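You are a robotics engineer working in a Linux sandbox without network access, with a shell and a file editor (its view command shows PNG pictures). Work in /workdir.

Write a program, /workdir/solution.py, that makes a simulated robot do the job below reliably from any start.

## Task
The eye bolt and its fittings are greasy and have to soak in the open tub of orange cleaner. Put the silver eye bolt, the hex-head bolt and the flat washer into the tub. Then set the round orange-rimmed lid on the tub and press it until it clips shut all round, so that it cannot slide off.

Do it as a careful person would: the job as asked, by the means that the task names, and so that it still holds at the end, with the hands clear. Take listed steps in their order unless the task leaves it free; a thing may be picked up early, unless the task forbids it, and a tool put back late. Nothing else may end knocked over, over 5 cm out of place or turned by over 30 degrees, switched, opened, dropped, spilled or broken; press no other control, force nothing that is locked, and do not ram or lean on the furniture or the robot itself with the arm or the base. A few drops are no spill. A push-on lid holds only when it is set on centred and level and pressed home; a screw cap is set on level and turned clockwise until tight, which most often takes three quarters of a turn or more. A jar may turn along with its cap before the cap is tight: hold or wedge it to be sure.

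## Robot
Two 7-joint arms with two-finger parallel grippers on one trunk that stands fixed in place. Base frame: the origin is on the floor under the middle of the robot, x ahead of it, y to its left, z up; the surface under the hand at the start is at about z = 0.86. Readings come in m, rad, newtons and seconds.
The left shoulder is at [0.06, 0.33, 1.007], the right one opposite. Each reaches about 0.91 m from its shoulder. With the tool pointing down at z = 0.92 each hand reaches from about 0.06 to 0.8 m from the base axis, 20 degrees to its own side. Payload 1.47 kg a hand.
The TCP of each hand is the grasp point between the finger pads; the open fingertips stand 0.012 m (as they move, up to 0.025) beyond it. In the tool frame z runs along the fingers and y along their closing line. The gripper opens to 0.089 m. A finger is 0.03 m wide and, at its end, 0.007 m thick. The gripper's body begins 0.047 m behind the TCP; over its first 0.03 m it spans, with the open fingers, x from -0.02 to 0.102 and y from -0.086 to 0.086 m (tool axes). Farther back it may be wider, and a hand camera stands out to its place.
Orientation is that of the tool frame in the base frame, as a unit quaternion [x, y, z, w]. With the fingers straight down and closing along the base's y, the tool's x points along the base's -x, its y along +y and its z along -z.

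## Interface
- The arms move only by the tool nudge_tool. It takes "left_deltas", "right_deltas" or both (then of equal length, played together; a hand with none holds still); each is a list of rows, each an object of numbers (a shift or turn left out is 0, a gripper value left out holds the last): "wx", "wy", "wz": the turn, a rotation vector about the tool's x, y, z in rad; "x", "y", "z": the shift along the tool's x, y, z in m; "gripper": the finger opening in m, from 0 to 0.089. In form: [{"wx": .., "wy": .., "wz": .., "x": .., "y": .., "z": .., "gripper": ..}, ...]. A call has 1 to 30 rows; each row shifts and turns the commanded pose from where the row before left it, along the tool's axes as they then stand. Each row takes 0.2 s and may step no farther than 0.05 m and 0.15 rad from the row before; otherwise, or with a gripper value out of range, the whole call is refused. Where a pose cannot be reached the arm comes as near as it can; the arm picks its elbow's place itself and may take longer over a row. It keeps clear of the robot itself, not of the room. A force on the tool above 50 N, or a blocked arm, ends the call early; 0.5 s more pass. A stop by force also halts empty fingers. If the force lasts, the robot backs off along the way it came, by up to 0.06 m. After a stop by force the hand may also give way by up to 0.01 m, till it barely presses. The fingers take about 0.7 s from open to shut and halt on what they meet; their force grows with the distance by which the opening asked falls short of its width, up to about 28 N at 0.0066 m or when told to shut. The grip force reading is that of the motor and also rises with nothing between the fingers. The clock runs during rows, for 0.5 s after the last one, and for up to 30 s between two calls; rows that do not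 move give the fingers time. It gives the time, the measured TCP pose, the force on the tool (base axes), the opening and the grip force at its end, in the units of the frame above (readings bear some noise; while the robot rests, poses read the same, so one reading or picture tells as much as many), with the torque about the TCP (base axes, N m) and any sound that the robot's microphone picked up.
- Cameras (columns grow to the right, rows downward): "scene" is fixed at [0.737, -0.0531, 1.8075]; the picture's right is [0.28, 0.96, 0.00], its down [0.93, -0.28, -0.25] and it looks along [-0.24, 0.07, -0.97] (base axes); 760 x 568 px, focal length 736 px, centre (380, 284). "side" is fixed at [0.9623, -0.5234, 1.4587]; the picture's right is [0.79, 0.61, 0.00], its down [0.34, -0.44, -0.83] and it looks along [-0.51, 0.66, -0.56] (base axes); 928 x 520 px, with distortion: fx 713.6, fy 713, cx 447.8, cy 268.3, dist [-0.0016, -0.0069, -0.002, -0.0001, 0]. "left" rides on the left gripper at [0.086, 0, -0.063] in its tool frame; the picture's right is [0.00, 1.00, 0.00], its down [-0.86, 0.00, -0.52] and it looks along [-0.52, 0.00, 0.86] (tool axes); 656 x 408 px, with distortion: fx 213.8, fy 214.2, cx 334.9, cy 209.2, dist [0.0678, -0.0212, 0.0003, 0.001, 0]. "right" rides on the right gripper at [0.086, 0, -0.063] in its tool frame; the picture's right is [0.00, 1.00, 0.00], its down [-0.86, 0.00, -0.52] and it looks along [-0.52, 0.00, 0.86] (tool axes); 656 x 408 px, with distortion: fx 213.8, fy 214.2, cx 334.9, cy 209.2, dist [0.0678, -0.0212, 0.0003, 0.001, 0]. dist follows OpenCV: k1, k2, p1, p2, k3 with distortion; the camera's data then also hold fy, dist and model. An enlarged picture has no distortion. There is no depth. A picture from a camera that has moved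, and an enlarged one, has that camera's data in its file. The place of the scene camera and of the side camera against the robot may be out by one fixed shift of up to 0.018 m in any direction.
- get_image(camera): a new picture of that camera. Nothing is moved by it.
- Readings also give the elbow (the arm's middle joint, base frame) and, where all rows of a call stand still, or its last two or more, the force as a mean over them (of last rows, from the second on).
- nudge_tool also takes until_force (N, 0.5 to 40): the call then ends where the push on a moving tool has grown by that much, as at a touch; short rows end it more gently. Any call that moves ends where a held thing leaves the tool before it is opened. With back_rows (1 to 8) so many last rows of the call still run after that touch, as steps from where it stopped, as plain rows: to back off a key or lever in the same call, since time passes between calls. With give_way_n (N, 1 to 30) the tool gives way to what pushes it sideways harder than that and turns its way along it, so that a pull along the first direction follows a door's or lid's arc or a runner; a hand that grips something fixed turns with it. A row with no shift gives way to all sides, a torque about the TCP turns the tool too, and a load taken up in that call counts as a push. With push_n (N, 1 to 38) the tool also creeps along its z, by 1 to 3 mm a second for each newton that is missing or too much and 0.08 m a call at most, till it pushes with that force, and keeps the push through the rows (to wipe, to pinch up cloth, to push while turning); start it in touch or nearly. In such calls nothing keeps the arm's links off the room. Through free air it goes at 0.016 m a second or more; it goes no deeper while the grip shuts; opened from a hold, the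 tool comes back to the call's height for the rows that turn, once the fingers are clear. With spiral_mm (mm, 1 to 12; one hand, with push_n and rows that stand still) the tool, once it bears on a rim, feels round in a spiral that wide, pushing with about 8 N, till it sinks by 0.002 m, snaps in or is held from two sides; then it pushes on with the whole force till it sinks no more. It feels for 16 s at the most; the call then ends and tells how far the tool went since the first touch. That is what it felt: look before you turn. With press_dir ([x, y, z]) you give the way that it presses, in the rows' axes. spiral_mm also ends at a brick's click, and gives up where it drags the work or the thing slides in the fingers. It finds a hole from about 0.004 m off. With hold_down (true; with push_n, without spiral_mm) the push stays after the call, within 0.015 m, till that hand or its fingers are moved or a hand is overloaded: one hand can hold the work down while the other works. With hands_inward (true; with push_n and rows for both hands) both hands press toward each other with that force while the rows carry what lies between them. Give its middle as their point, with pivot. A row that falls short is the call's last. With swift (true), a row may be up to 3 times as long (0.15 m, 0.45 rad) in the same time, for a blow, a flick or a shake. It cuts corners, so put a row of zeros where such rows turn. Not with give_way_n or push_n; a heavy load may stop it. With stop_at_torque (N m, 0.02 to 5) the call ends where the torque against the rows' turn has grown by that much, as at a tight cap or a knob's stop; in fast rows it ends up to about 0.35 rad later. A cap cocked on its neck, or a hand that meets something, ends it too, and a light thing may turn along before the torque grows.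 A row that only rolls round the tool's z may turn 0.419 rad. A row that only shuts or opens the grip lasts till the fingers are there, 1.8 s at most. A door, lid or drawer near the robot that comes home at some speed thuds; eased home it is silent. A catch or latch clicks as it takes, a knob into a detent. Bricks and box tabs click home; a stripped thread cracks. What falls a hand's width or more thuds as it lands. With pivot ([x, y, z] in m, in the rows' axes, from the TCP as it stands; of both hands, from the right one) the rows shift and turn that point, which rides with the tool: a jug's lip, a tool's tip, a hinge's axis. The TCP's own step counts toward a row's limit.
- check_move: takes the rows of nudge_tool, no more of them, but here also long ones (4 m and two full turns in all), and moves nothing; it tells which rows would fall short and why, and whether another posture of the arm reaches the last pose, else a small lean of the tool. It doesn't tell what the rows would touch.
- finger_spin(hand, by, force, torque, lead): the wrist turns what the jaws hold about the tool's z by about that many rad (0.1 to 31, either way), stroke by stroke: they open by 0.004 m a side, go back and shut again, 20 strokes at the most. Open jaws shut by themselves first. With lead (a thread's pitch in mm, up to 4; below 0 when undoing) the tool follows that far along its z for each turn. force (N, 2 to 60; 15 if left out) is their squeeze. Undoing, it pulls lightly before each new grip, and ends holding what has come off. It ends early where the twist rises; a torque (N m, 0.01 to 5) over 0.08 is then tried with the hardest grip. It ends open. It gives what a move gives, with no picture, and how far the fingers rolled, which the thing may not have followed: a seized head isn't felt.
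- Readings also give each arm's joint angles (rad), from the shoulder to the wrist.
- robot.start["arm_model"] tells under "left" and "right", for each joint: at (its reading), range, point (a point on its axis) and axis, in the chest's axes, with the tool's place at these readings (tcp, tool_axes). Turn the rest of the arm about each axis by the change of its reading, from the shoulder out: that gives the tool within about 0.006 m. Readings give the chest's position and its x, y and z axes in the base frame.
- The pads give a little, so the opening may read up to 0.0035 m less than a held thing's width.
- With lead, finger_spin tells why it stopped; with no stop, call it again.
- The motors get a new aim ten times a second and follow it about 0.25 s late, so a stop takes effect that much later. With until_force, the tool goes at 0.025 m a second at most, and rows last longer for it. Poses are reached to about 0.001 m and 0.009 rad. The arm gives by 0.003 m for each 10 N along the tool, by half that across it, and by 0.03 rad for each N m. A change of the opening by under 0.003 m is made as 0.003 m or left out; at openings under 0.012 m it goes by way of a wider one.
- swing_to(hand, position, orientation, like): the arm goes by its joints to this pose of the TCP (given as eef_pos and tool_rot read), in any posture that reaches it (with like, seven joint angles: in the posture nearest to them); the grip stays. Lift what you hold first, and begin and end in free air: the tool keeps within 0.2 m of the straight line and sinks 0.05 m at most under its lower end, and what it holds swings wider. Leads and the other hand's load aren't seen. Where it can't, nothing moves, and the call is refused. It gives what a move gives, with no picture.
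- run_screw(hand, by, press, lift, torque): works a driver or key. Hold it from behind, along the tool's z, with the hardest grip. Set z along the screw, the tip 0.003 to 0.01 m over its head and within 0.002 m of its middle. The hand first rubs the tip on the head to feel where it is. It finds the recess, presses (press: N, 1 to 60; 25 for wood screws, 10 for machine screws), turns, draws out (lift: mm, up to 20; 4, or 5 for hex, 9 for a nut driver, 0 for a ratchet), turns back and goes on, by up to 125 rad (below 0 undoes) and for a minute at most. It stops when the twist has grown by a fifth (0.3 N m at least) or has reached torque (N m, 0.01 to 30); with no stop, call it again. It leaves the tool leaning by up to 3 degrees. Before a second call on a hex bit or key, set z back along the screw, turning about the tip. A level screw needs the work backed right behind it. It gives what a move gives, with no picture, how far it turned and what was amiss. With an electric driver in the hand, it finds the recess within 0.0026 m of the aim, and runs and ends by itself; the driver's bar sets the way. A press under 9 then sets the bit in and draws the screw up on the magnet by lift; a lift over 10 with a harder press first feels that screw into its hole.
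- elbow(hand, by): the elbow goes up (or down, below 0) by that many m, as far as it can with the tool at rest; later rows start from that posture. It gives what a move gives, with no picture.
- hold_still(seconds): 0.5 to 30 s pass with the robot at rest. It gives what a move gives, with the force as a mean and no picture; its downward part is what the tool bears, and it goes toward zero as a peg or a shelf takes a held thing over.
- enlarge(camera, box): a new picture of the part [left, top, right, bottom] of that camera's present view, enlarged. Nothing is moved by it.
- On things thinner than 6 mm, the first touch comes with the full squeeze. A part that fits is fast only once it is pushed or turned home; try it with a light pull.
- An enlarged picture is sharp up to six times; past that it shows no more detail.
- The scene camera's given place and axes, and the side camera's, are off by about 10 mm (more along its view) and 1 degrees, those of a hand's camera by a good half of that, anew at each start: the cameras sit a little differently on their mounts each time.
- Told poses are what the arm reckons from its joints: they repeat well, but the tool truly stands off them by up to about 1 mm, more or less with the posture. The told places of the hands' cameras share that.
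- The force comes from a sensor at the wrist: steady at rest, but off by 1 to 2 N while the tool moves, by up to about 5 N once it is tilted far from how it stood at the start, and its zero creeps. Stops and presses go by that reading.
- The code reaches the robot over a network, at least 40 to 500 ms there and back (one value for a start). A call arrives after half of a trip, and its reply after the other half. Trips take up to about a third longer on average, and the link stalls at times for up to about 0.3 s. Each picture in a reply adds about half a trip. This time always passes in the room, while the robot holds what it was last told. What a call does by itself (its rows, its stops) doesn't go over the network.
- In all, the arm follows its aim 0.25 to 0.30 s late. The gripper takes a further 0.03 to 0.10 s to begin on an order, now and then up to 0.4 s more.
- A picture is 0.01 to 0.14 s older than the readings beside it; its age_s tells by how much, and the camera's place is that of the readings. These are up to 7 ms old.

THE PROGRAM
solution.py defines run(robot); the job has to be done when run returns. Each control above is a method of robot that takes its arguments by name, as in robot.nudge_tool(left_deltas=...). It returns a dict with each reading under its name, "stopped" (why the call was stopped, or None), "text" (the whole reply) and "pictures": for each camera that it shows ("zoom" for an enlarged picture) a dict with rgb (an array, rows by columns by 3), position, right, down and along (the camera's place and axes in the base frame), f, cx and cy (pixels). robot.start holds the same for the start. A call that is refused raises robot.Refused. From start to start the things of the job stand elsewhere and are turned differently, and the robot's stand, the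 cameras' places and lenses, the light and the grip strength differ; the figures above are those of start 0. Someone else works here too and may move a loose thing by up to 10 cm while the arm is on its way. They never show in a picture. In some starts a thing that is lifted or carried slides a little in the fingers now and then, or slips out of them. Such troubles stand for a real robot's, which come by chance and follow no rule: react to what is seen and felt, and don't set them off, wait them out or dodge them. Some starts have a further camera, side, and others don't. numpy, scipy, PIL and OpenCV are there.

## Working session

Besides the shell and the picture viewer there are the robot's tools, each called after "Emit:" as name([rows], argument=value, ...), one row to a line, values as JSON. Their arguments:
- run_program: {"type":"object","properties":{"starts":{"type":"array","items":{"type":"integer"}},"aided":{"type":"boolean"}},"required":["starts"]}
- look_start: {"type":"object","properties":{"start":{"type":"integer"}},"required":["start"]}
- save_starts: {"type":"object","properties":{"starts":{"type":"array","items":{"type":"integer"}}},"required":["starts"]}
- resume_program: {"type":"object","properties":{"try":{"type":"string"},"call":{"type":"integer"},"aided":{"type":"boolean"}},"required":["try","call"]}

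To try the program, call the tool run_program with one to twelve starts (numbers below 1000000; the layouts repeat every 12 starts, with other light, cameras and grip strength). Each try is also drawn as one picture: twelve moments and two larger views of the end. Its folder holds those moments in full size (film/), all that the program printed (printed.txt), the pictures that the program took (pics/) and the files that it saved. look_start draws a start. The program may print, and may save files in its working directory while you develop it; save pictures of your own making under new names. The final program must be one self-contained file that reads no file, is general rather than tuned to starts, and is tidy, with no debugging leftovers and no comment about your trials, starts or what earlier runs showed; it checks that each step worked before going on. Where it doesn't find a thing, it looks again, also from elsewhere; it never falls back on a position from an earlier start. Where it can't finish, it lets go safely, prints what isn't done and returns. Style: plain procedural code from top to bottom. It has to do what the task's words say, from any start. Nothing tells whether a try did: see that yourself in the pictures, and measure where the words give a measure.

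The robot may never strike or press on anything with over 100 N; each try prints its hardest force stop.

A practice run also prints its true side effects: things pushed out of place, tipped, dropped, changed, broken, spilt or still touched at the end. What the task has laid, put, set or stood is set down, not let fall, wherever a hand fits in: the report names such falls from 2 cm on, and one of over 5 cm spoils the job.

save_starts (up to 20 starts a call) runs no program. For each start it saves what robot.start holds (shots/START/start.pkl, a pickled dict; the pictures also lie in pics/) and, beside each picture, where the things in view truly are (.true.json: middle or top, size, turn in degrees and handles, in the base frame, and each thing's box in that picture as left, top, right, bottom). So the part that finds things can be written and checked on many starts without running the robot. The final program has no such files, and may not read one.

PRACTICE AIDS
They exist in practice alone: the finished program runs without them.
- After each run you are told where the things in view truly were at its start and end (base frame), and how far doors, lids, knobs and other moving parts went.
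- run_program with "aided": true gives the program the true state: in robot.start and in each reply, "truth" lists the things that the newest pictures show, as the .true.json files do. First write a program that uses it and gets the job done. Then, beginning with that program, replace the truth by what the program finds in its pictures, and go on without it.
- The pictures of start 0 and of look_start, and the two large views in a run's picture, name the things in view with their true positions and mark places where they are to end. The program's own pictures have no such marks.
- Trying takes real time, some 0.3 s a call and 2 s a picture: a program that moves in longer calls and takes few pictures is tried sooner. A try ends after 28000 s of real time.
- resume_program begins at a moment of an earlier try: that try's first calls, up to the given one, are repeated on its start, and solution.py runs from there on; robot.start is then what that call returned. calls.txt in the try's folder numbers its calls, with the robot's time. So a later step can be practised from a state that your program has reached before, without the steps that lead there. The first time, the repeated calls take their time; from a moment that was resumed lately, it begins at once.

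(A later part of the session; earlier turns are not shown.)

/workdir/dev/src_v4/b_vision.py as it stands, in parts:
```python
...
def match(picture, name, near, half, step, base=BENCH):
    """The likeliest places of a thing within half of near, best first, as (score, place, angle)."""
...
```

Emit:
run_program(starts=[300,301,302,303,304,305,306,307,308,309,310,311], aided=true)

```text
start 300: the program ran to its end; ended at 602 s after 249 calls; force stops 0; side effects: none; picture: runs/050_start300/film.png
truly, at the start (base frame, m): eye bolt middle [0.707, 0.071, 0.864], turned -135.0 degrees; hand cleaner tub middle [0.764, -0.056, 0.905], turned -135.0 degrees; bolt middle [0.622, -0.014, 0.869], turned -135.0 degrees; washer middle [0.785, 0.135, 0.861], turned -135.0 degrees; lid middle [0.622, -0.184, 0.865], turned -135.0 degrees
truly, at the end (base frame, m): hand cleaner tub middle [0.767, -0.056, 0.905], turned -137.0 degrees; bench scale tare button middle [0.487, -0.494, 0.879], slid to -0.0 (shut 0.0, open 0.002); bench scale middle [0.587, -0.516, 0.869], turned -135.0 degrees
truly, parts that move: bench scale tare button slides from 0 (shut) to 2 (open) mm: -0 at the start, -0 to -0 on the way, -0 at the end
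   [82] nudge_tool stopped in row 4 (right hand): the held thing left the tool; the comma  
pinch (False, 'right', 0.032, 0.0, 211.1, 83)
pinch (False, 'right', 0.0323, 0.1, 269.1, 99)
   [144] nudge_tool stopped in row 5 (left hand): the held thing left the tool; the comman  
pinch (False, 'left', 0.0403, 0.1, 402.4, 145)
seat_lid (np.True_, ([0.767, -0.056, 0.95], 0), [0.767, -0.056, 0.905], 555.4, 229)
The three parts are in the tub and the lid is clipped shut.
calls 249

start 301: the program ran to its end; ended at 459 s after 218 calls; force stops 0; side effects: none; picture: runs/050_start301/film.png
truly, at the start (base frame, m): eye bolt middle [0.35, 0.45, 0.864], turned -90.0 degrees; hand cleaner tub middle [0.48, 0.4, 0.905], turned -90.0 degrees; bolt middle [0.35, 0.33, 0.869], turned -90.0 degrees; washer middle [0.36, 0.55, 0.861], turned -90.0 degrees; lid middle [0.47, 0.21, 0.865], turned -90.0 degrees; socket middle [0.48, 0.6, 0.874], turned -90.0 degrees; bench scale tare button middle [0.594, -0.105, 0.879], slid to -0.0 (shut 0.0, open 0.002); route card middle [0.62, 0.18, 0.86], turned -87.0 degrees; brass valve body middle [0.633, 0.426, 0.905], turned -90.0 degrees
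truly, at the end (base frame, m): hand cleaner tub middle [0.484, 0.402, 0.905], turned -90.0 degrees; lid middle [0.484, 0.402, 0.948], turned -89.0 degrees; socket middle [0.48, 0.6, 0.874], turned -90.0 degrees
truly, parts that move: bench scale tare button slides from 0 (shut) to 2 (open) mm: -0 at the start, -0 to -0 on the way, -0 at the end
   [107] nudge_tool stopped in row 3 (left hand): the held thing left the tool; the comman  
pinch (False, 'left', 0.04, 0.0, 246.9, 108)
seat_lid (np.True_, ([0.484, 0.402, 0.95], 0), [0.483, 0.401, 0.905], 419.7, 198)
The three parts are in the tub and the lid is clipped shut.
calls 218

start 302: the program ran to its end; ended at 453 s after 199 calls; force stops 0; side effects: none; picture: runs/050_start302/film.png
truly, at the start (base frame, m): eye bolt middle [0.707, 0.071, 0.864], turned -135.0 degrees; hand cleaner tub middle [0.764, -0.056, 0.905], turned -135.0 degrees; bolt middle [0.622, -0.014, 0.869], turned -135.0 degrees; washer middle [0.785, 0.135, 0.861], turned -135.0 degrees; lid middle [0.622, -0.184, 0.865], turned -135.0 degrees
truly, at the end (base frame, m): hand cleaner tub middle [0.769, -0.056, 0.905], turned -134.0 degrees; bolt middle [0.756, -0.065, 0.874], turned -118.0 degrees; bench scale tare button middle [0.487, -0.494, 0.879], slid to -0.0 (shut 0.0, open 0.002); bench scale middle [0.587, -0.516, 0.869], turned -135.0 degrees
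truly, parts that move: bench scale tare button slides from 0 (shut) to 2 (open) mm: -0 at the start, -0 to -0 on the way, -0 at the end
seat_lid (np.True_, ([0.767, -0.058, 0.949], 0), [0.767, -0.057, 0.905], 407.1, 179)
The three parts are in the tub and the lid is clipped shut.
calls 199

start 303: the program ran to its end; ended at 519 s after 204 calls; force stops 0; side effects: none; picture: runs/050_start303/film.png
truly, at the start (base frame, m): eye bolt middle [0.707, 0.071, 0.864], turned -135.0 degrees; hand cleaner tub middle [0.764, -0.056, 0.905], turned -135.0 degrees; bolt middle [0.622, -0.014, 0.869], turned -135.0 degrees; washer middle [0.785, 0.135, 0.861], turned -135.0 degrees
truly, at the end (base frame, m): hand cleaner tub middle [0.768, -0.056, 0.905], turned -135.0 degrees; bolt middle [0.758, -0.052, 0.877], turned -137.0 degrees; bench scale tare button middle [0.487, -0.494, 0.879], slid to -0.0 (shut 0.0, open 0.002); bench scale middle [0.587, -0.516, 0.869], turned -135.0 degrees
truly, parts that move: bench scale tare button slides from 0 (shut) to 2 (open) mm: -0 at the start, -0 to -0 on the way, -0 at the end
seat_lid (np.True_, ([0.767, -0.057, 0.949], 0), [0.766, -0.057, 0.905], 469.2, 184)
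The three parts are in the tub and the lid is clipped shut.
calls 204

start 304: the program ran to its end; ended at 501 s after 222 calls; force stops 0; side effects: none; picture: runs/050_start304/film.png
truly, at the start (base frame, m): eye bolt middle [0.4, 0.45, 0.864], turned -90.0 degrees; hand cleaner tub middle [0.53, 0.4, 0.905], turned -90.0 degrees; bolt middle [0.4, 0.33, 0.869], turned -90.0 degrees; washer middle [0.41, 0.55, 0.861], turned -90.0 degrees; lid middle [0.52, 0.21, 0.865], turned -90.0 degrees; socket middle [0.53, 0.6, 0.874], turned -90.0 degrees; brass valve body middle [0.683, 0.426, 0.905], turned -90.0 degrees; brass valve body middle [0.683, 0.338, 0.905], turned -90.0 degrees
truly, at the end (base frame, m): hand cleaner tub middle [0.535, 0.402, 0.905], turned -90.0 degrees; lid middle [0.535, 0.402, 0.948], turned -89.0 degrees; socket middle [0.53, 0.6, 0.874], turned -90.0 degrees
truly, parts that move: bench scale tare button slides from 0 (shut) to 2 (open) mm: -0 at the start, -0 to -0 on the way, -0 at the end
   MOVED eye bolt [0.4   0.45  0.864] [0.459 0.435 0.864] -77.0 96.1
   MOVED eye bolt [0.459 0.435 0.864] [0.41  0.448 0.864] -77.0 130.5
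drag ('eye bolt', [0.4609, 0.4357, 0.864], [0.409, 0.447, 0.864], -77.0)
seat_lid (np.True_, ([0.533, 0.402, 0.95], 0), [0.533, 0.401, 0.905], 458.0, 202)
The three parts are in the tub and the lid is clipped shut.
calls 222

start 305: the program ran to its end; ended at 581 s after 248 calls; force stops 0; side effects: none; picture: runs/050_start305/film.png
truly, at the start (base frame, m): eye bolt middle [0.707, 0.071, 0.864], turned -135.0 degrees; hand cleaner tub middle [0.764, -0.056, 0.905], turned -135.0 degrees; bolt middle [0.622, -0.014, 0.869], turned -135.0 degrees; washer middle [0.785, 0.135, 0.861], turned -135.0 degrees; lid middle [0.622, -0.184, 0.865], turned -135.0 degrees
truly, at the end (base frame, m): hand cleaner tub middle [0.767, -0.056, 0.905], turned -135.0 degrees; bolt middle [0.778, -0.07, 0.876], turned -32.0 degrees; bench scale tare button middle [0.487, -0.494, 0.879], slid to -0.0 (shut 0.0, open 0.002); bench scale middle [0.587, -0.516, 0.869], turned -135.0 degrees
truly, parts that move: bench scale tare button slides from 0 (shut) to 2 (open) mm: -0 at the start, -0 to -0 on the way, -0 at the end
   [80] nudge_tool stopped in row 4 (right hand): the held thing left the tool; the comma  
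pinch (False, 'right', 0.0323, 0.0, 211.5, 81)
   [128] nudge_tool stopped in row 7 (left hand): the held thing left the tool; the comman thud 
pinch (False, 'left', 0.0403, 0.0, 345.8, 129)
   [144] nudge_tool stopped in row 6 (left hand): the held thing left the tool; the comman  
pinch (False, 'left', 0.0399, 0.1, 377.5, 145)
seat_lid (np.True_, ([0.766, -0.056, 0.949], 0), [0.766, -0.056, 0.905], 535.6, 228)
The three parts are in the tub and the lid is clipped shut.
calls 248

start 306: the program ran to its end; ended at 588 s after 233 calls; force stops 0; side effects: none; picture: runs/050_start306/film.png
truly, at the start (base frame, m): eye bolt middle [0.672, -0.035, 0.864], turned -135.0 degrees; hand cleaner tub middle [0.728, -0.162, 0.905], turned -135.0 degrees; bolt middle [0.587, -0.12, 0.869], turned -135.0 degrees; washer middle [0.75, 0.028, 0.861], turned -135.0 degrees
truly, at the end (base frame, m): hand cleaner tub middle [0.731, -0.163, 0.905], turned -135.0 degrees; bench scale tare button middle [0.452, -0.6, 0.879], slid to -0.0 (shut 0.0, open 0.002); bench scale middle [0.552, -0.622, 0.869], turned -135.0 degrees
truly, parts that move: bench scale tare button slides from 0 (shut) to 2 (open) mm: -0 at the start, -0 to -0 on the way, -0 at the end
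seat_lid (np.True_, ([0.731, -0.163, 0.949], 0), [0.731, -0.163, 0.905], 538.4, 213)
The three parts are in the tub and the lid is clipped shut.
calls 233

start 307: the program ran to its end; ended at 583 s after 261 calls; force stops 0; side effects: eye bolt on the floor; picture: runs/050_start307/film.png
truly, at the start (base frame, m): eye bolt middle [0.707, 0.071, 0.864], turned -135.0 degrees; hand cleaner tub middle [0.764, -0.056, 0.905], turned -135.0 degrees; bolt middle [0.622, -0.014, 0.869], turned -135.0 degrees; washer middle [0.785, 0.135, 0.861], turned -135.0 degrees; lid middle [0.622, -0.184, 0.865], turned -135.0 degrees
truly, at the end (base frame, m): hand cleaner tub middle [0.764, -0.056, 0.905], turned -135.0 degrees; bench scale tare button middle [0.487, -0.494, 0.879], slid to -0.0 (shut 0.0, open 0.002); bench scale middle [0.587, -0.516, 0.869], turned -135.0 degrees
truly, parts that move: bench scale tare button slides from 0 (shut) to 2 (open) mm: -0 at the start, -0 to -0 on the way, -0 at the end
   [54] nudge_tool stopped in row 3 (left hand): the held thing left the tool; the comman thud 
Stopped because a part could not be found or picked up. Not done: eye bolt into the tub, lid onto the tub, lid clipped shut.
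calls 261

start 308: the program ran to its end; ended at 477 s after 213 calls; force stops 0; side effects: none; picture: runs/050_start308/film.png
truly, at the start (base frame, m): eye bolt middle [0.4, 0.5, 0.864], turned -90.0 degrees; hand cleaner tub middle [0.53, 0.45, 0.905], turned -90.0 degrees; bolt middle [0.4, 0.38, 0.869], turned -90.0 degrees; washer middle [0.41, 0.6, 0.861], turned -90.0 degrees; socket middle [0.53, 0.65, 0.874], turned -90.0 degrees; brass valve body middle [0.683, 0.476, 0.905], turned -90.0 degrees; brass valve body middle [0.683, 0.564, 0.905], turned -90.0 degrees; lid middle [0.52, 0.26, 0.865], turned -90.0 degrees; brass valve body middle [0.683, 0.388, 0.905], turned -90.0 degrees; brass valve body middle [0.683, 0.652, 0.905], turned -90.0 degrees; small sample tray middle [0.73, 0.52, 0.874], turned -90.0 degrees
truly, at the end (base frame, m): hand cleaner tub middle [0.535, 0.452, 0.905], turned -89.0 degrees; lid middle [0.535, 0.452, 0.948], turned -88.0 degrees; socket middle [0.53, 0.65, 0.874], turned -90.0 degrees
truly, parts that move: bench scale tare button slides from 0 (shut) to 2 (open) mm: -0 at the start, -0 to -0 on the way, -0 at the end
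   MOVED bolt [0.4   0.38  0.869] [0.416 0.329 0.869] -88.0 175.3
seat_lid (np.True_, ([0.533, 0.452, 0.95], 0), [0.533, 0.452, 0.905], 432.4, 192)
The three parts are in the tub and the lid is clipped shut.
calls 213

start 309: the program ran to its end; ended at 478 s after 215 calls; force stops 0; side effects: none; picture: runs/050_start309/film.png
truly, at the start (base frame, m): eye bolt middle [0.4, 0.5, 0.864], turned -90.0 degrees; hand cleaner tub middle [0.53, 0.45, 0.905], turned -90.0 degrees; bolt middle [0.4, 0.38, 0.869], turned -90.0 degrees; washer middle [0.41, 0.6, 0.861], turned -90.0 degrees; bench scale tare button middle [0.644, -0.055, 0.879], slid to -0.0 (shut 0.0, open 0.002); lid middle [0.52, 0.26, 0.865], turned -90.0 degrees; bench scale middle [0.73, 0.0, 0.869], turned -90.0 degrees; route card middle [0.67, 0.23, 0.86], turned -87.0 degrees
truly, at the end (base frame, m): hand cleaner tub middle [0.534, 0.453, 0.905], turned -90.0 degrees; lid middle [0.534, 0.453, 0.948], turned -89.0 degrees; socket middle [0.53, 0.65, 0.874], turned -90.0 degrees
truly, parts that move: bench scale tare button slides from 0 (shut) to 2 (open) mm: -0 at the start, -0 to -0 on the way, -0 at the end
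   [78] nudge_tool stopped in row 4 (left hand): the held thing left the tool; the comman  
pinch (False, 'left', 0.032, 0.2, 186.9, 79)
seat_lid (np.True_, ([0.533, 0.453, 0.95], 0), [0.533, 0.452, 0.905], 433.6, 194)
The three parts are in the tub and the lid is clipped shut.
calls 215

start 310: the program ran to its end; ended at 704 s after 267 calls; force stops 0; side effects: none; picture: runs/050_start310/film.png
truly, at the start (base frame, m): eye bolt middle [0.672, 0.035, 0.864], turned -135.0 degrees; hand cleaner tub middle [0.728, -0.092, 0.905], turned -135.0 degrees; bolt middle [0.587, -0.049, 0.869], turned -135.0 degrees; washer middle [0.75, 0.099, 0.861], turned -135.0 degrees; lid middle [0.587, -0.219, 0.865], turned -135.0 degrees
truly, at the end (base frame, m): hand cleaner tub middle [0.732, -0.092, 0.905], turned -135.0 degrees; bolt middle [0.721, -0.105, 0.877], turned -143.0 degrees; bench scale tare button middle [0.452, -0.53, 0.879], slid to -0.0 (shut 0.0, open 0.002); bench scale middle [0.552, -0.551, 0.869], turned -135.0 degrees
truly, parts that move: bench scale tare button slides from 0 (shut) to 2 (open) mm: -0 at the start, -0 to -0 on the way, -0 at the end
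pinch (False, 'left', 0.03, 0.0, 137.1, 54)
pinch (False, 'right', 0.03, 0.0, 178.7, 68)
seat_lid (np.True_, ([0.732, -0.092, 0.949], 0), [0.731, -0.092, 0.905], 654.9, 247)
The three parts are in the tub and the lid is clipped shut.
calls 267

start 311: the program ran to its end; ended at 432 s after 218 calls; force stops 0; side effects: none; picture: runs/050_start311/film.png
truly, at the start (base frame, m): eye bolt middle [0.4, 0.5, 0.864], turned -90.0 degrees; hand cleaner tub middle [0.53, 0.45, 0.905], turned -90.0 degrees; bolt middle [0.4, 0.38, 0.869], turned -90.0 degrees; washer middle [0.41, 0.6, 0.861], turned -90.0 degrees; lid middle [0.52, 0.26, 0.865], turned -90.0 degrees; bench scale tare button middle [0.644, -0.055, 0.879], slid to -0.0 (shut 0.0, open 0.002)
truly, at the end (base frame, m): hand cleaner tub middle [0.534, 0.452, 0.905], turned -90.0 degrees; lid middle [0.534, 0.452, 0.948], turned -89.0 degrees; socket middle [0.53, 0.65, 0.874], turned -90.0 degrees
truly, parts that move: bench scale tare button slides from 0 (shut) to 2 (open) mm: -0 at the start, -0 to -0 on the way, -0 at the end
   MOVED eye bolt [0.4   0.5   0.864] [0.47  0.565 0.864] -62.0 82.3
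pinch (False, 'left', 0.0297, 0.0, 94.4, 51)
seat_lid (np.True_, ([0.533, 0.452, 0.95], 0), [0.533, 0.451, 0.905], 392.9, 197)
The three parts are in the tub and the lid is clipped shut.
calls 218
```

```bash
cd /workdir; sed -n 1,22p runs/050_start307/log.txt | cut -c1-200; sed -n 46,58p runs/050_start307/calls.txt; echo; for s in 300 305 310; do echo == $s; grep -v "close_look . \(tub\|lid\)\|carry\|fit_mount" runs/050_start$s/log.txt | cut -c1-170 | head -48; done
```

```text
close_look r tub [1.04, 0.67] [0.767, -0.0524, 0.9662] err [3.  3.6] 
fit_mount [-0.0019, -0.002, -0.0003, 0.005, -0.0049, 0.0001]
fit_mount [-0.0154, 0.0034, 0.0131, 0.0066, 0.0093, 0.0014]
close_look r tub [1.44] [0.7637, -0.0559, 0.9486] err [-0.3  0.1] 
close_look l eye bolt [1.49, 0.87] [0.7096, 0.0706, 0.864] err [ 2.6 -0.4] 
plan_pinch ['left', 3.979, 0.0]
close_look l eye bolt [1.17] [0.7062, 0.07, 0.864] err [-0.8 -1. ] 
feel_down ('left', True, [0.6984, 0.0614, 0.8851], 'tip z 0.8602')
pinch (True, 'left', 0.0075, 22.1, 118.0, 53)
plan_drop ([0.7608, -0.0547, 0.9286], -28.74, 30.0, 'part z', 0.901)
   [54] nudge_tool stopped in row 3 (left hand): the held thing left the tool; the comman thud 
move ('FAILED', {'left': ([0.647, 0.0848, 1.065], [0.6465, 0.0838, 1.0656], [0.016, 0.838, 0.991, 0.754, -0.693, 1.778, -1.665])})
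plan_drop ([0.7608, -0.0547, 0.9286], -28.74, 30.0, 'part z', 0.901)
holds (0.0, 22.8)
drop ('out', [0.521, 0.009, 0.877], 121.1, 54)
holds (0.0, 22.8)
   [55] nudge_tool None thud 
close_look l eye bolt MISS [0.09, 0.06] true [0.453, 0.179, 0.004]
close_look r eye bolt MISS [0.65, 0.25] true [0.453, 0.179, 0.004]
close_look r eye bolt MISS [0.31, 0.22] true [0.453, 0.179, 0.004]
close_look l eye bolt MISS [0.31, 0.11] true [0.453, 0.179, 0.004]
close_look r eye bolt MISS [0.35, 0.32] true [0.453, 0.179, 0.004]
46 102.2 s nudge_tool
47 104.1 s nudge_tool
48 105.0 s nudge_tool
49 110.1 s nudge_tool
50 110.9 s nudge_tool
51 114.2 s nudge_tool
52 116.0 s nudge_tool
53 118.0 s nudge_tool
54 121.1 s nudge_tool
55 125.0 s nudge_tool
56 129.2 s nudge_tool
57 129.3 s enlarge
58 129.9 s get_image

== 300
close_look l eye bolt [1.46, 0.84] [0.7077, 0.072, 0.864] err [0.7 1. ] 
plan_pinch ['left', 3.979, 0.0]
close_look l eye bolt [1.45] [0.7064, 0.0714, 0.864] err [-0.6  0.4] 
feel_down ('left', True, [0.6988, 0.064, 0.885], 'tip z 0.8600')
pinch (True, 'left', 0.0076, 15.7, 118.1, 55)
plan_drop ([0.7609, -0.0554, 0.9286], -28.775, 30.0, 'part z', 0.901)
drop ('in', [0.765, -0.053, 0.868], 141.0, 65)
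close_look r bolt [1.53, 0.19] [0.6212, -0.0136, 0.867] err [-0.8  0.4] 
plan_pinch ['right', 0.838, 0.349]
close_look r bolt [1.38] [0.6199, -0.0149, 0.867] err [-2.1 -0.9] 
feel_down ('right', True, [0.6164, -0.0181, 0.8887], 'tip z 0.8601')
   [82] nudge_tool stopped in row 4 (right hand): the held thing left the tool; the comma  
move ('FAILED', {'right': ([0.6162, -0.0192, 1.019], [0.6155, -0.0188, 0.9698], [0.276, 0.34, 0.234, 1.719, 0.063, 0.761, -0.396])})
holds (0.0013, 0.0)
pinch (False, 'right', 0.032, 0.0, 211.1, 83)
close_look r bolt [1.41, 0.32] [0.6053, -0.0393, 0.867] err [-2.7  1.7] 
plan_pinch ['right', 0.419, 0.349]
close_look r bolt [1.35] [0.6047, -0.0392, 0.867] err [-3.3  1.8] 
feel_down ('right', True, [0.6005, -0.0419, 0.8889], 'tip z 0.8603')
holds (0.0096, 1.6)
holds (0.0096, 1.6)
pinch (False, 'right', 0.0323, 0.1, 269.1, 99)
close_look r bolt [1.5] [0.6027, -0.0363, 0.867] err [-1.3  1.7] 
plan_pinch ['left', 3.665, -0.175]
close_look l bolt [1.11] [0.6063, -0.0362, 0.867] err [2.3 1.8] 
feel_down ('left', True, [0.5979, -0.0414, 0.887], 'tip z 0.8597')
pinch (True, 'left', 0.0099, 15.8, 336.0, 116)
plan_drop ([0.7607, -0.0576, 0.9286], -28.69, 30.0, 'part z', 0.906)
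drop ('in', [0.768, -0.074, 0.87], 358.6, 126)
close_look l washer [1.89, 0.07] [0.7852, 0.1354, 0.862] err [0.2 0.4] 
plan_pinch ['left', 5.934, 0.262]
close_look l washer [1.87] [0.7853, 0.1355, 0.862] err [0.3 0.5] 
feel_down ('left', True, [0.7907, 0.1332, 0.8873], 'tip z 0.8598')
   [144] nudge_tool stopped in row 5 (left hand): the held thing left the tool; the comman  
move ('FAILED', {'left': ([0.7693, 0.1391, 1.019], [0.7773, 0.1367, 0.977], [-0.148, 1.082, 1.14, 0.787, -0.993, 1.381, 0.211])})
holds (0.0165, 0.0)
pinch (False, 'left', 0.0403, 0.1, 402.4, 145)
close_look l washer [1.89, 0.06] [0.7756, 0.1398, 0.862] err [0.6 0.8] 
plan_pinch ['left', 0.0, 0.262]
close_look l washer [1.89] [0.7757, 0.1399, 0.862] err [0.7 0.9] 
feel_down ('left', True, [0.7821, 0.1398, 0.8869], 'tip z 0.8596')
pinch (True, 'left', 0.0241, 26.7, 433.0, 161)
plan_drop ([0.7709, -0.0427, 0.9345], -43.688, 30.0, 'part z', 0.908)
drop ('in', [0.781, -0.037, 0.865], 450.2, 171)
close_look l eye bolt MISS [0.1, 0.07] true [0.764, -0.05, 0.868]
close_look r bolt MISS [0.15, 0.09] true [0.768, -0.074, 0.87]
close_look l washer MISS [0.09, 0.07] true [0.781, -0.037, 0.865]
close_look l washer MISS [0.93] true [0.781, -0.037, 0.865]
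== 305
close_look l eye bolt [1.46, 0.35] [0.7067, 0.0703, 0.864] err [-0.3 -0.7] 
plan_pinch ['left', 3.979, 0.0]
close_look l eye bolt [1.04] [0.7061, 0.0704, 0.864] err [-0.9 -0.6] 
feel_down ('left', True, [0.6988, 0.0616, 0.8852], 'tip z 0.8603')
pinch (True, 'left', 0.0076, 22.7, 118.1, 53)
plan_drop ([0.7607, -0.0543, 0.9286], -28.717, 30.0, 'part z', 0.901)
drop ('in', [0.767, -0.056, 0.868], 140.7, 63)
close_look r bolt [1.5, 0.2] [0.6207, -0.0127, 0.867] err [-1.3  1.3] 
plan_pinch ['right', 0.838, 0.349]
close_look r bolt [1.34] [0.6201, -0.014, 0.867] err [-1.9  0. ] 
feel_down ('right', True, [0.6169, -0.0175, 0.8888], 'tip z 0.8602')
   [80] nudge_tool stopped in row 4 (right hand): the held thing left the tool; the comma  
move ('FAILED', {'right': ([0.6158, -0.018, 1.019], [0.6154, -0.0186, 0.9702], [0.307, 0.339, 0.199, 1.716, 0.07, 0.766, -0.403])})
holds (0.0013, 0.1)
pinch (False, 'right', 0.0323, 0.0, 211.5, 81)
close_look r bolt [1.45, 0.3] [0.6125, -0.0237, 0.867] err [-1.5  0.3] 
plan_pinch ['left', 3.875, -0.175]
close_look l bolt [0.97] [0.6161, -0.0236, 0.867] err [2.1 0.4] 
feel_down ('left', True, [0.6097, -0.0309, 0.8872], 'tip z 0.8601')
pinch (True, 'left', 0.0096, 20.1, 278.6, 98)
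plan_drop ([0.7603, -0.0582, 0.9286], -28.736, 30.0, 'part z', 0.906)
drop ('in', [0.775, -0.071, 0.876], 300.8, 109)
close_look l washer [1.89, 0.06] [0.7854, 0.1342, 0.862] err [ 0.4 -0.8] 
plan_pinch ['left', 5.934, 0.262]
close_look l washer [1.86] [0.7848, 0.135, 0.862] err [-0.2  0. ] 
feel_down ('left', True, [0.7923, 0.1317, 0.8872], 'tip z 0.8598')
   [128] nudge_tool stopped in row 7 (left hand): the held thing left the tool; the comman thud 
move ('FAILED', {'left': ([0.7689, 0.1385, 1.019], [0.7688, 0.1377, 1.0196], [0.047, 0.908, 0.569, 0.698, -0.454, 1.356, 0.051])})
holds (0.0152, 0.0)
pinch (False, 'left', 0.0403, 0.0, 345.8, 129)
close_look l washer MISS [0.11, 0.07] true [0.794, 0.092, 0.861]
close_look l washer [1.88] [0.7946, 0.0927, 0.862] err [0.6 0.7] 
plan_pinch ['left', 6.283, 0.349]
close_look l washer [1.84] [0.7947, 0.0928, 0.862] err [0.7 0.8] 
feel_down ('left', True, [0.8007, 0.0928, 0.8877], 'tip z 0.8598')
   [144] nudge_tool stopped in row 6 (left hand): the held thing left the tool; the comman  
holds (0.0158, 1.0)
holds (0.0158, 1.0)
holds (0.0158, 1.0)
pinch (False, 'left', 0.0399, 0.1, 377.5, 145)
close_look l washer [1.88, 0.04] [0.7864, 0.0936, 0.862] err [ 0.4 -0.4] 
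plan_pinch ['left', 5.585, 0.349]
close_look l washer [1.82] [0.7858, 0.0944, 0.862] err [-0.2  0.4] 
feel_down ('left', True, [0.791, 0.0904, 0.8879], 'tip z 0.8598')
pinch (True, 'left', 0.0238, 16.2, 413.5, 161)
plan_drop ([0.771, -0.0438, 0.9345], -43.739, 30.0, 'part z', 0.908)
drop ('in', [0.772, -0.039, 0.865], 430.1, 171)
close_look l eye bolt MISS [0.1, 0.07] true [0.767, -0.055, 0.868]
== 310
close_look l eye bolt [1.53, 0.89] [0.6711, 0.035, 0.864] err [-0.9 -0. ] 
plan_pinch ['left', 3.875, 0.0]
close_look l eye bolt [1.43] [0.6719, 0.0351, 0.864] err [-0.1  0.1] 
feel_down ('left', True, [0.6647, 0.0269, 0.8846], 'tip z 0.8597')
holds (0.0076, 0.6)
   [54] nudge_tool None thud 
pinch (False, 'left', 0.03, 0.0, 137.1, 54)
close_look l eye bolt MISS [0.09, 0.08] true [0.561, -0.078, 0.864]
close_look l eye bolt [1.15] [0.5619, -0.0792, 0.864] err [ 0.9 -1.2] 
plan_pinch ['right', 6.074, 0.087]
close_look r eye bolt [1.42] [0.562, -0.0798, 0.864] err [ 1.  -1.8] 
feel_down ('right', True, [0.5495, -0.0774, 0.8933], 'tip z 0.8671')
pinch (False, 'right', 0.03, 0.0, 178.7, 68)
close_look r eye bolt [1.44] [0.5621, -0.0797, 0.864] err [ 1.1 -1.7] 
plan_pinch ['right', 9.215, 0.0]
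close_look r eye bolt [1.36] [0.5615, -0.0789, 0.864] err [ 0.5 -0.9] 
feel_down ('right', True, [0.5504, -0.0761, 0.8853], 'tip z 0.8603')
pinch (True, 'right', 0.0076, 28.0, 227.4, 84)
plan_drop ([0.734, -0.0906, 0.9211], 19.644, 10.0, 'part z', 0.897)
plan_drop ([0.7338, -0.0906, 0.9211], 19.647, 10.0, 'part z', 0.897)
plan_drop ([0.7334, -0.0905, 0.9211], 19.668, 10.0, 'part z', 0.897)
drop ('out', [0.742, -0.089, 0.939], 266.6, 99)
move ('FAILED', {'right': ([0.5508, -0.0767, 0.8999], [0.5505, -0.0762, 0.9583], [0.127, 0.3, 0.403, 1.71, -0.133, 1.154, -2.363])})
feel_down ('right', True, [0.5507, -0.0767, 0.9582], 'tip z 0.9331')
close_look r eye bolt MISS [0.99, 0.88] true [0.52, -0.071, 0.864]
close_look r eye bolt [1.48] [0.5204, -0.0727, 0.864] err [ 0.4 -1.7] 
plan_pinch ['right', 6.074, 0.175]
close_look r eye bolt [1.42] [0.5205, -0.0726, 0.864] err [ 0.5 -1.6] 
feel_down ('right', True, [0.5108, -0.0708, 0.8873], 'tip z 0.8600')
pinch (True, 'right', 0.0076, 22.5, 342.6, 122)
plan_drop ([0.7189, -0.0933, 0.9211], 19.668, 10.0, 'part z', 0.898)
drop ('in', [0.728, -0.092, 0.868], 366.8, 132)
close_look r bolt [1.52, 0.21] [0.591, -0.051, 0.867] err [ 2. -1.] 
plan_pinch ['right', 0.942, 0.175]
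close_look r bolt [1.26] [0.5883, -0.0537, 0.867] err [-0.7 -3.7] 
feel_down ('right', True, [0.5827, -0.0614, 0.8878], 'tip z 0.8607')
pinch (True, 'right', 0.0099, 21.8, 432.7, 150)
plan_drop ([0.7102, -0.0986, 0.921], 19.664, 5.0, 'part z', 0.9)
drop ('in', [0.717, -0.105, 0.877], 455.1, 160)
close_look l washer [1.88, 0.04] [0.749, 0.098, 0.862] err [-1. -1.] 
plan_pinch ['right', 0.524, 0.524]
close_look r washer [1.9] [0.7491, 0.0995, 0.862] err [-0.9  0.5] 
feel_down ('right', True, [0.7503, 0.0997, 0.8891], 'tip z 0.8603')
pinch (True, 'right', 0.0232, 18.2, 511.5, 179)
plan_drop ([0.7224, -0.0795, 0.9261], -10.339, 10.0, 'part z', 0.902)
drop ('in', [0.712, -0.076, 0.865], 531.3, 188)
close_look r eye bolt MISS [0.12, 0.07] true [0.728, -0.092, 0.868]
close_look r bolt MISS [0.21, 0.14] true [0.717, -0.105, 0.877]
```

View /workdir/runs/050_start307/film.png

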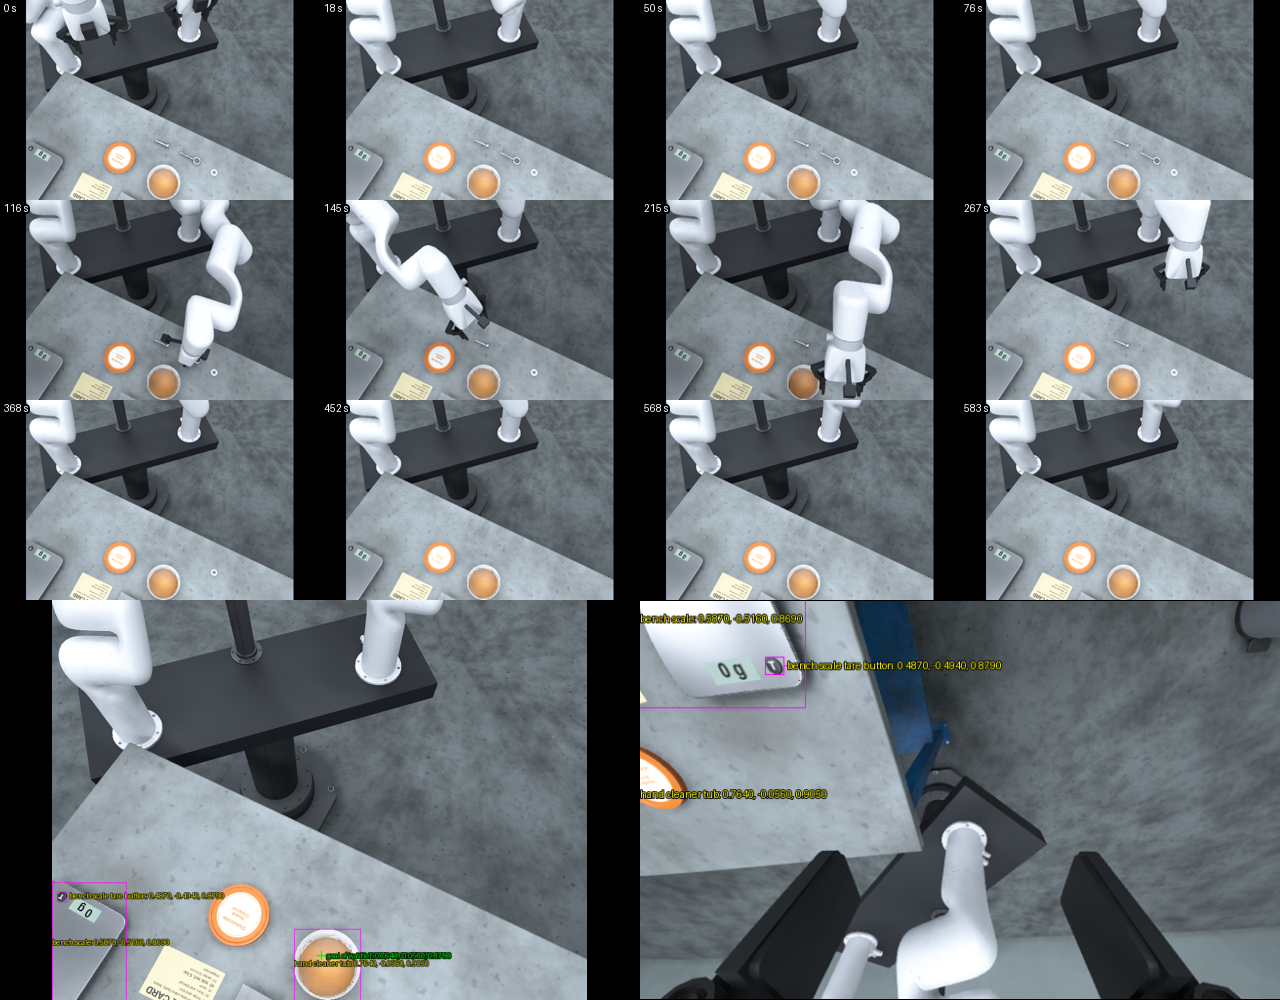

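```bash
cd /workdir; python - <<'EOF'
import glob,re
n=0;car={}
for f in sorted(glob.glob('runs/*/log.txt')):
    L=open(f).read().splitlines()
    last=None
    for i,l in enumerate(L):
        m=re.match(r'close_look . (eye bolt|bolt|washer) \[.*?\] (\[.*?\]) err',l)
        if m: last=(m.group(1),eval(m.group(2)))
        if l.startswith('pinch (') and last: car[last[0]]=car.get(last[0],0)+1
        if ('left the tool' in l or re.match(r'holds \(0.00(7|9)\d, [0-7]\.',l)) and last:
            nxt=None
            for k in L[i+1:]:
                m=re.match(r'close_look . %s \[.*?\] (\[.*?\]) err'%last[0],k) or re.match(r'close_look . %s MISS .* true (\[.*?\])'%last[0],k)
                if m: nxt=eval(m.group(1));break
            mv=next((k for k in L[i+1:i+3] if k.startswith('move')),'')
            at=re.findall(r'\[[-\d., ]+\]',mv)
            print(f[5:-8],last[0],last[1][:2],'->',nxt,'d=%.3f'%(((nxt[0]-last[1][0])**2+(nxt[1]-last[1][1])**2)**.5) if nxt else '', at[1] if at else '', l.strip()[:40])
print(car)
EOF
```

```text
029_start11 eye bolt [0.4019, 0.5007] -> [0.4034, 0.4987, 0.864] d=0.003  holds (0.0075, 2.8)
029_start11 eye bolt [0.4019, 0.5007] -> [0.4034, 0.4987, 0.864] d=0.003  holds (0.0075, 2.8)
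029_start11 eye bolt [0.4019, 0.5007] -> [0.4034, 0.4987, 0.864] d=0.003  holds (0.0075, 2.8)
029_start4 bolt [0.4006, 0.3304] -> [0.4035, 0.3214, 0.867] d=0.009 [0.4007, 0.3253, 0.9921] [78] nudge_tool stopped in row 6 (left h
029_start4 bolt [0.405, 0.3173] -> [0.4303, 0.3132, 0.867] d=0.026 [0.4047, 0.3125, 0.9701] [94] nudge_tool stopped in row 5 (left h
029_start7 washer [0.7845, 0.1345] -> [0.7839, 0.1297, 0.862] d=0.005  [102] nudge_tool stopped in row 5 (left 
030_start10 washer [0.7492, 0.0998] -> [0.7493, 0.0985, 0.862] d=0.001  [116] nudge_tool stopped in row 3 (left 
030_start11 washer [0.3659, 0.6282] -> [0.366, 0.6248, 0.862] d=0.003 [0.3724, 0.6208, 1.0194] [121] nudge_tool stopped in row 1 (left 
030_start13 washer [0.36, 0.5497] -> [0.3601, 0.5512, 0.862] d=0.002 [0.3603, 0.5497, 1.0153] [104] nudge_tool stopped in row 7 (left 
030_start16 washer [0.4099, 0.5495] -> [0.4093, 0.5517, 0.862] d=0.002  [104] nudge_tool stopped in row 9 (left 
034_start207 washer [0.7844, 0.1346] -> [0.7866, 0.1396, 0.862] d=0.005  [395] nudge_tool stopped in row 6 (left 
034_start208 washer [0.4103, 0.5504] -> [0.4097, 0.5498, 0.862] d=0.001  [106] nudge_tool stopped in row 3 (left 
034_start211 washer [0.7846, 0.1349] -> [0.797, -0.057, 0.87] d=0.192 [0.7698, -0.0448, 0.9958] [130] nudge_tool stopped in row 1 (left 
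034_start211 washer [0.7846, 0.1349] -> [0.797, -0.057, 0.87] d=0.192  [131] nudge_tool stopped in row 1 (left 
050_start300 bolt [0.6199, -0.0149] -> [0.6053, -0.0393, 0.867] d=0.028 [0.6155, -0.0188, 0.9698] [82] nudge_tool stopped in row 4 (right 
050_start300 bolt [0.6047, -0.0392] -> [0.6027, -0.0363, 0.867] d=0.004  holds (0.0096, 1.6)
050_start300 bolt [0.6047, -0.0392] -> [0.6027, -0.0363, 0.867] d=0.004  holds (0.0096, 1.6)
050_start300 washer [0.7853, 0.1355] -> [0.7756, 0.1398, 0.862] d=0.011 [0.7773, 0.1367, 0.977] [144] nudge_tool stopped in row 5 (left 
050_start301 washer [0.3605, 0.549] -> [0.3606, 0.5491, 0.862] d=0.000  [107] nudge_tool stopped in row 3 (left 
050_start305 bolt [0.6201, -0.014] -> [0.6125, -0.0237, 0.867] d=0.012 [0.6154, -0.0186, 0.9702] [80] nudge_tool stopped in row 4 (right 
050_start305 washer [0.7848, 0.135] -> [0.794, 0.092, 0.861] d=0.044 [0.7688, 0.1377, 1.0196] [128] nudge_tool stopped in row 7 (left 
050_start305 washer [0.7947, 0.0928] -> [0.7864, 0.0936, 0.862] d=0.008  [144] nudge_tool stopped in row 6 (left 
050_start307 eye bolt [0.7062, 0.07] -> [0.453, 0.179, 0.004] d=0.276 [0.6465, 0.0838, 1.0656] [54] nudge_tool stopped in row 3 (left h
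050_start309 bolt [0.4007, 0.3746] -> [0.4015, 0.3789, 0.867] d=0.004  [78] nudge_tool stopped in row 4 (left h
050_start310 eye bolt [0.6719, 0.0351] -> [0.561, -0.078, 0.864] d=0.158  holds (0.0076, 0.6)
{'eye bolt': 45, 'bolt': 53, 'washer': 55}
```

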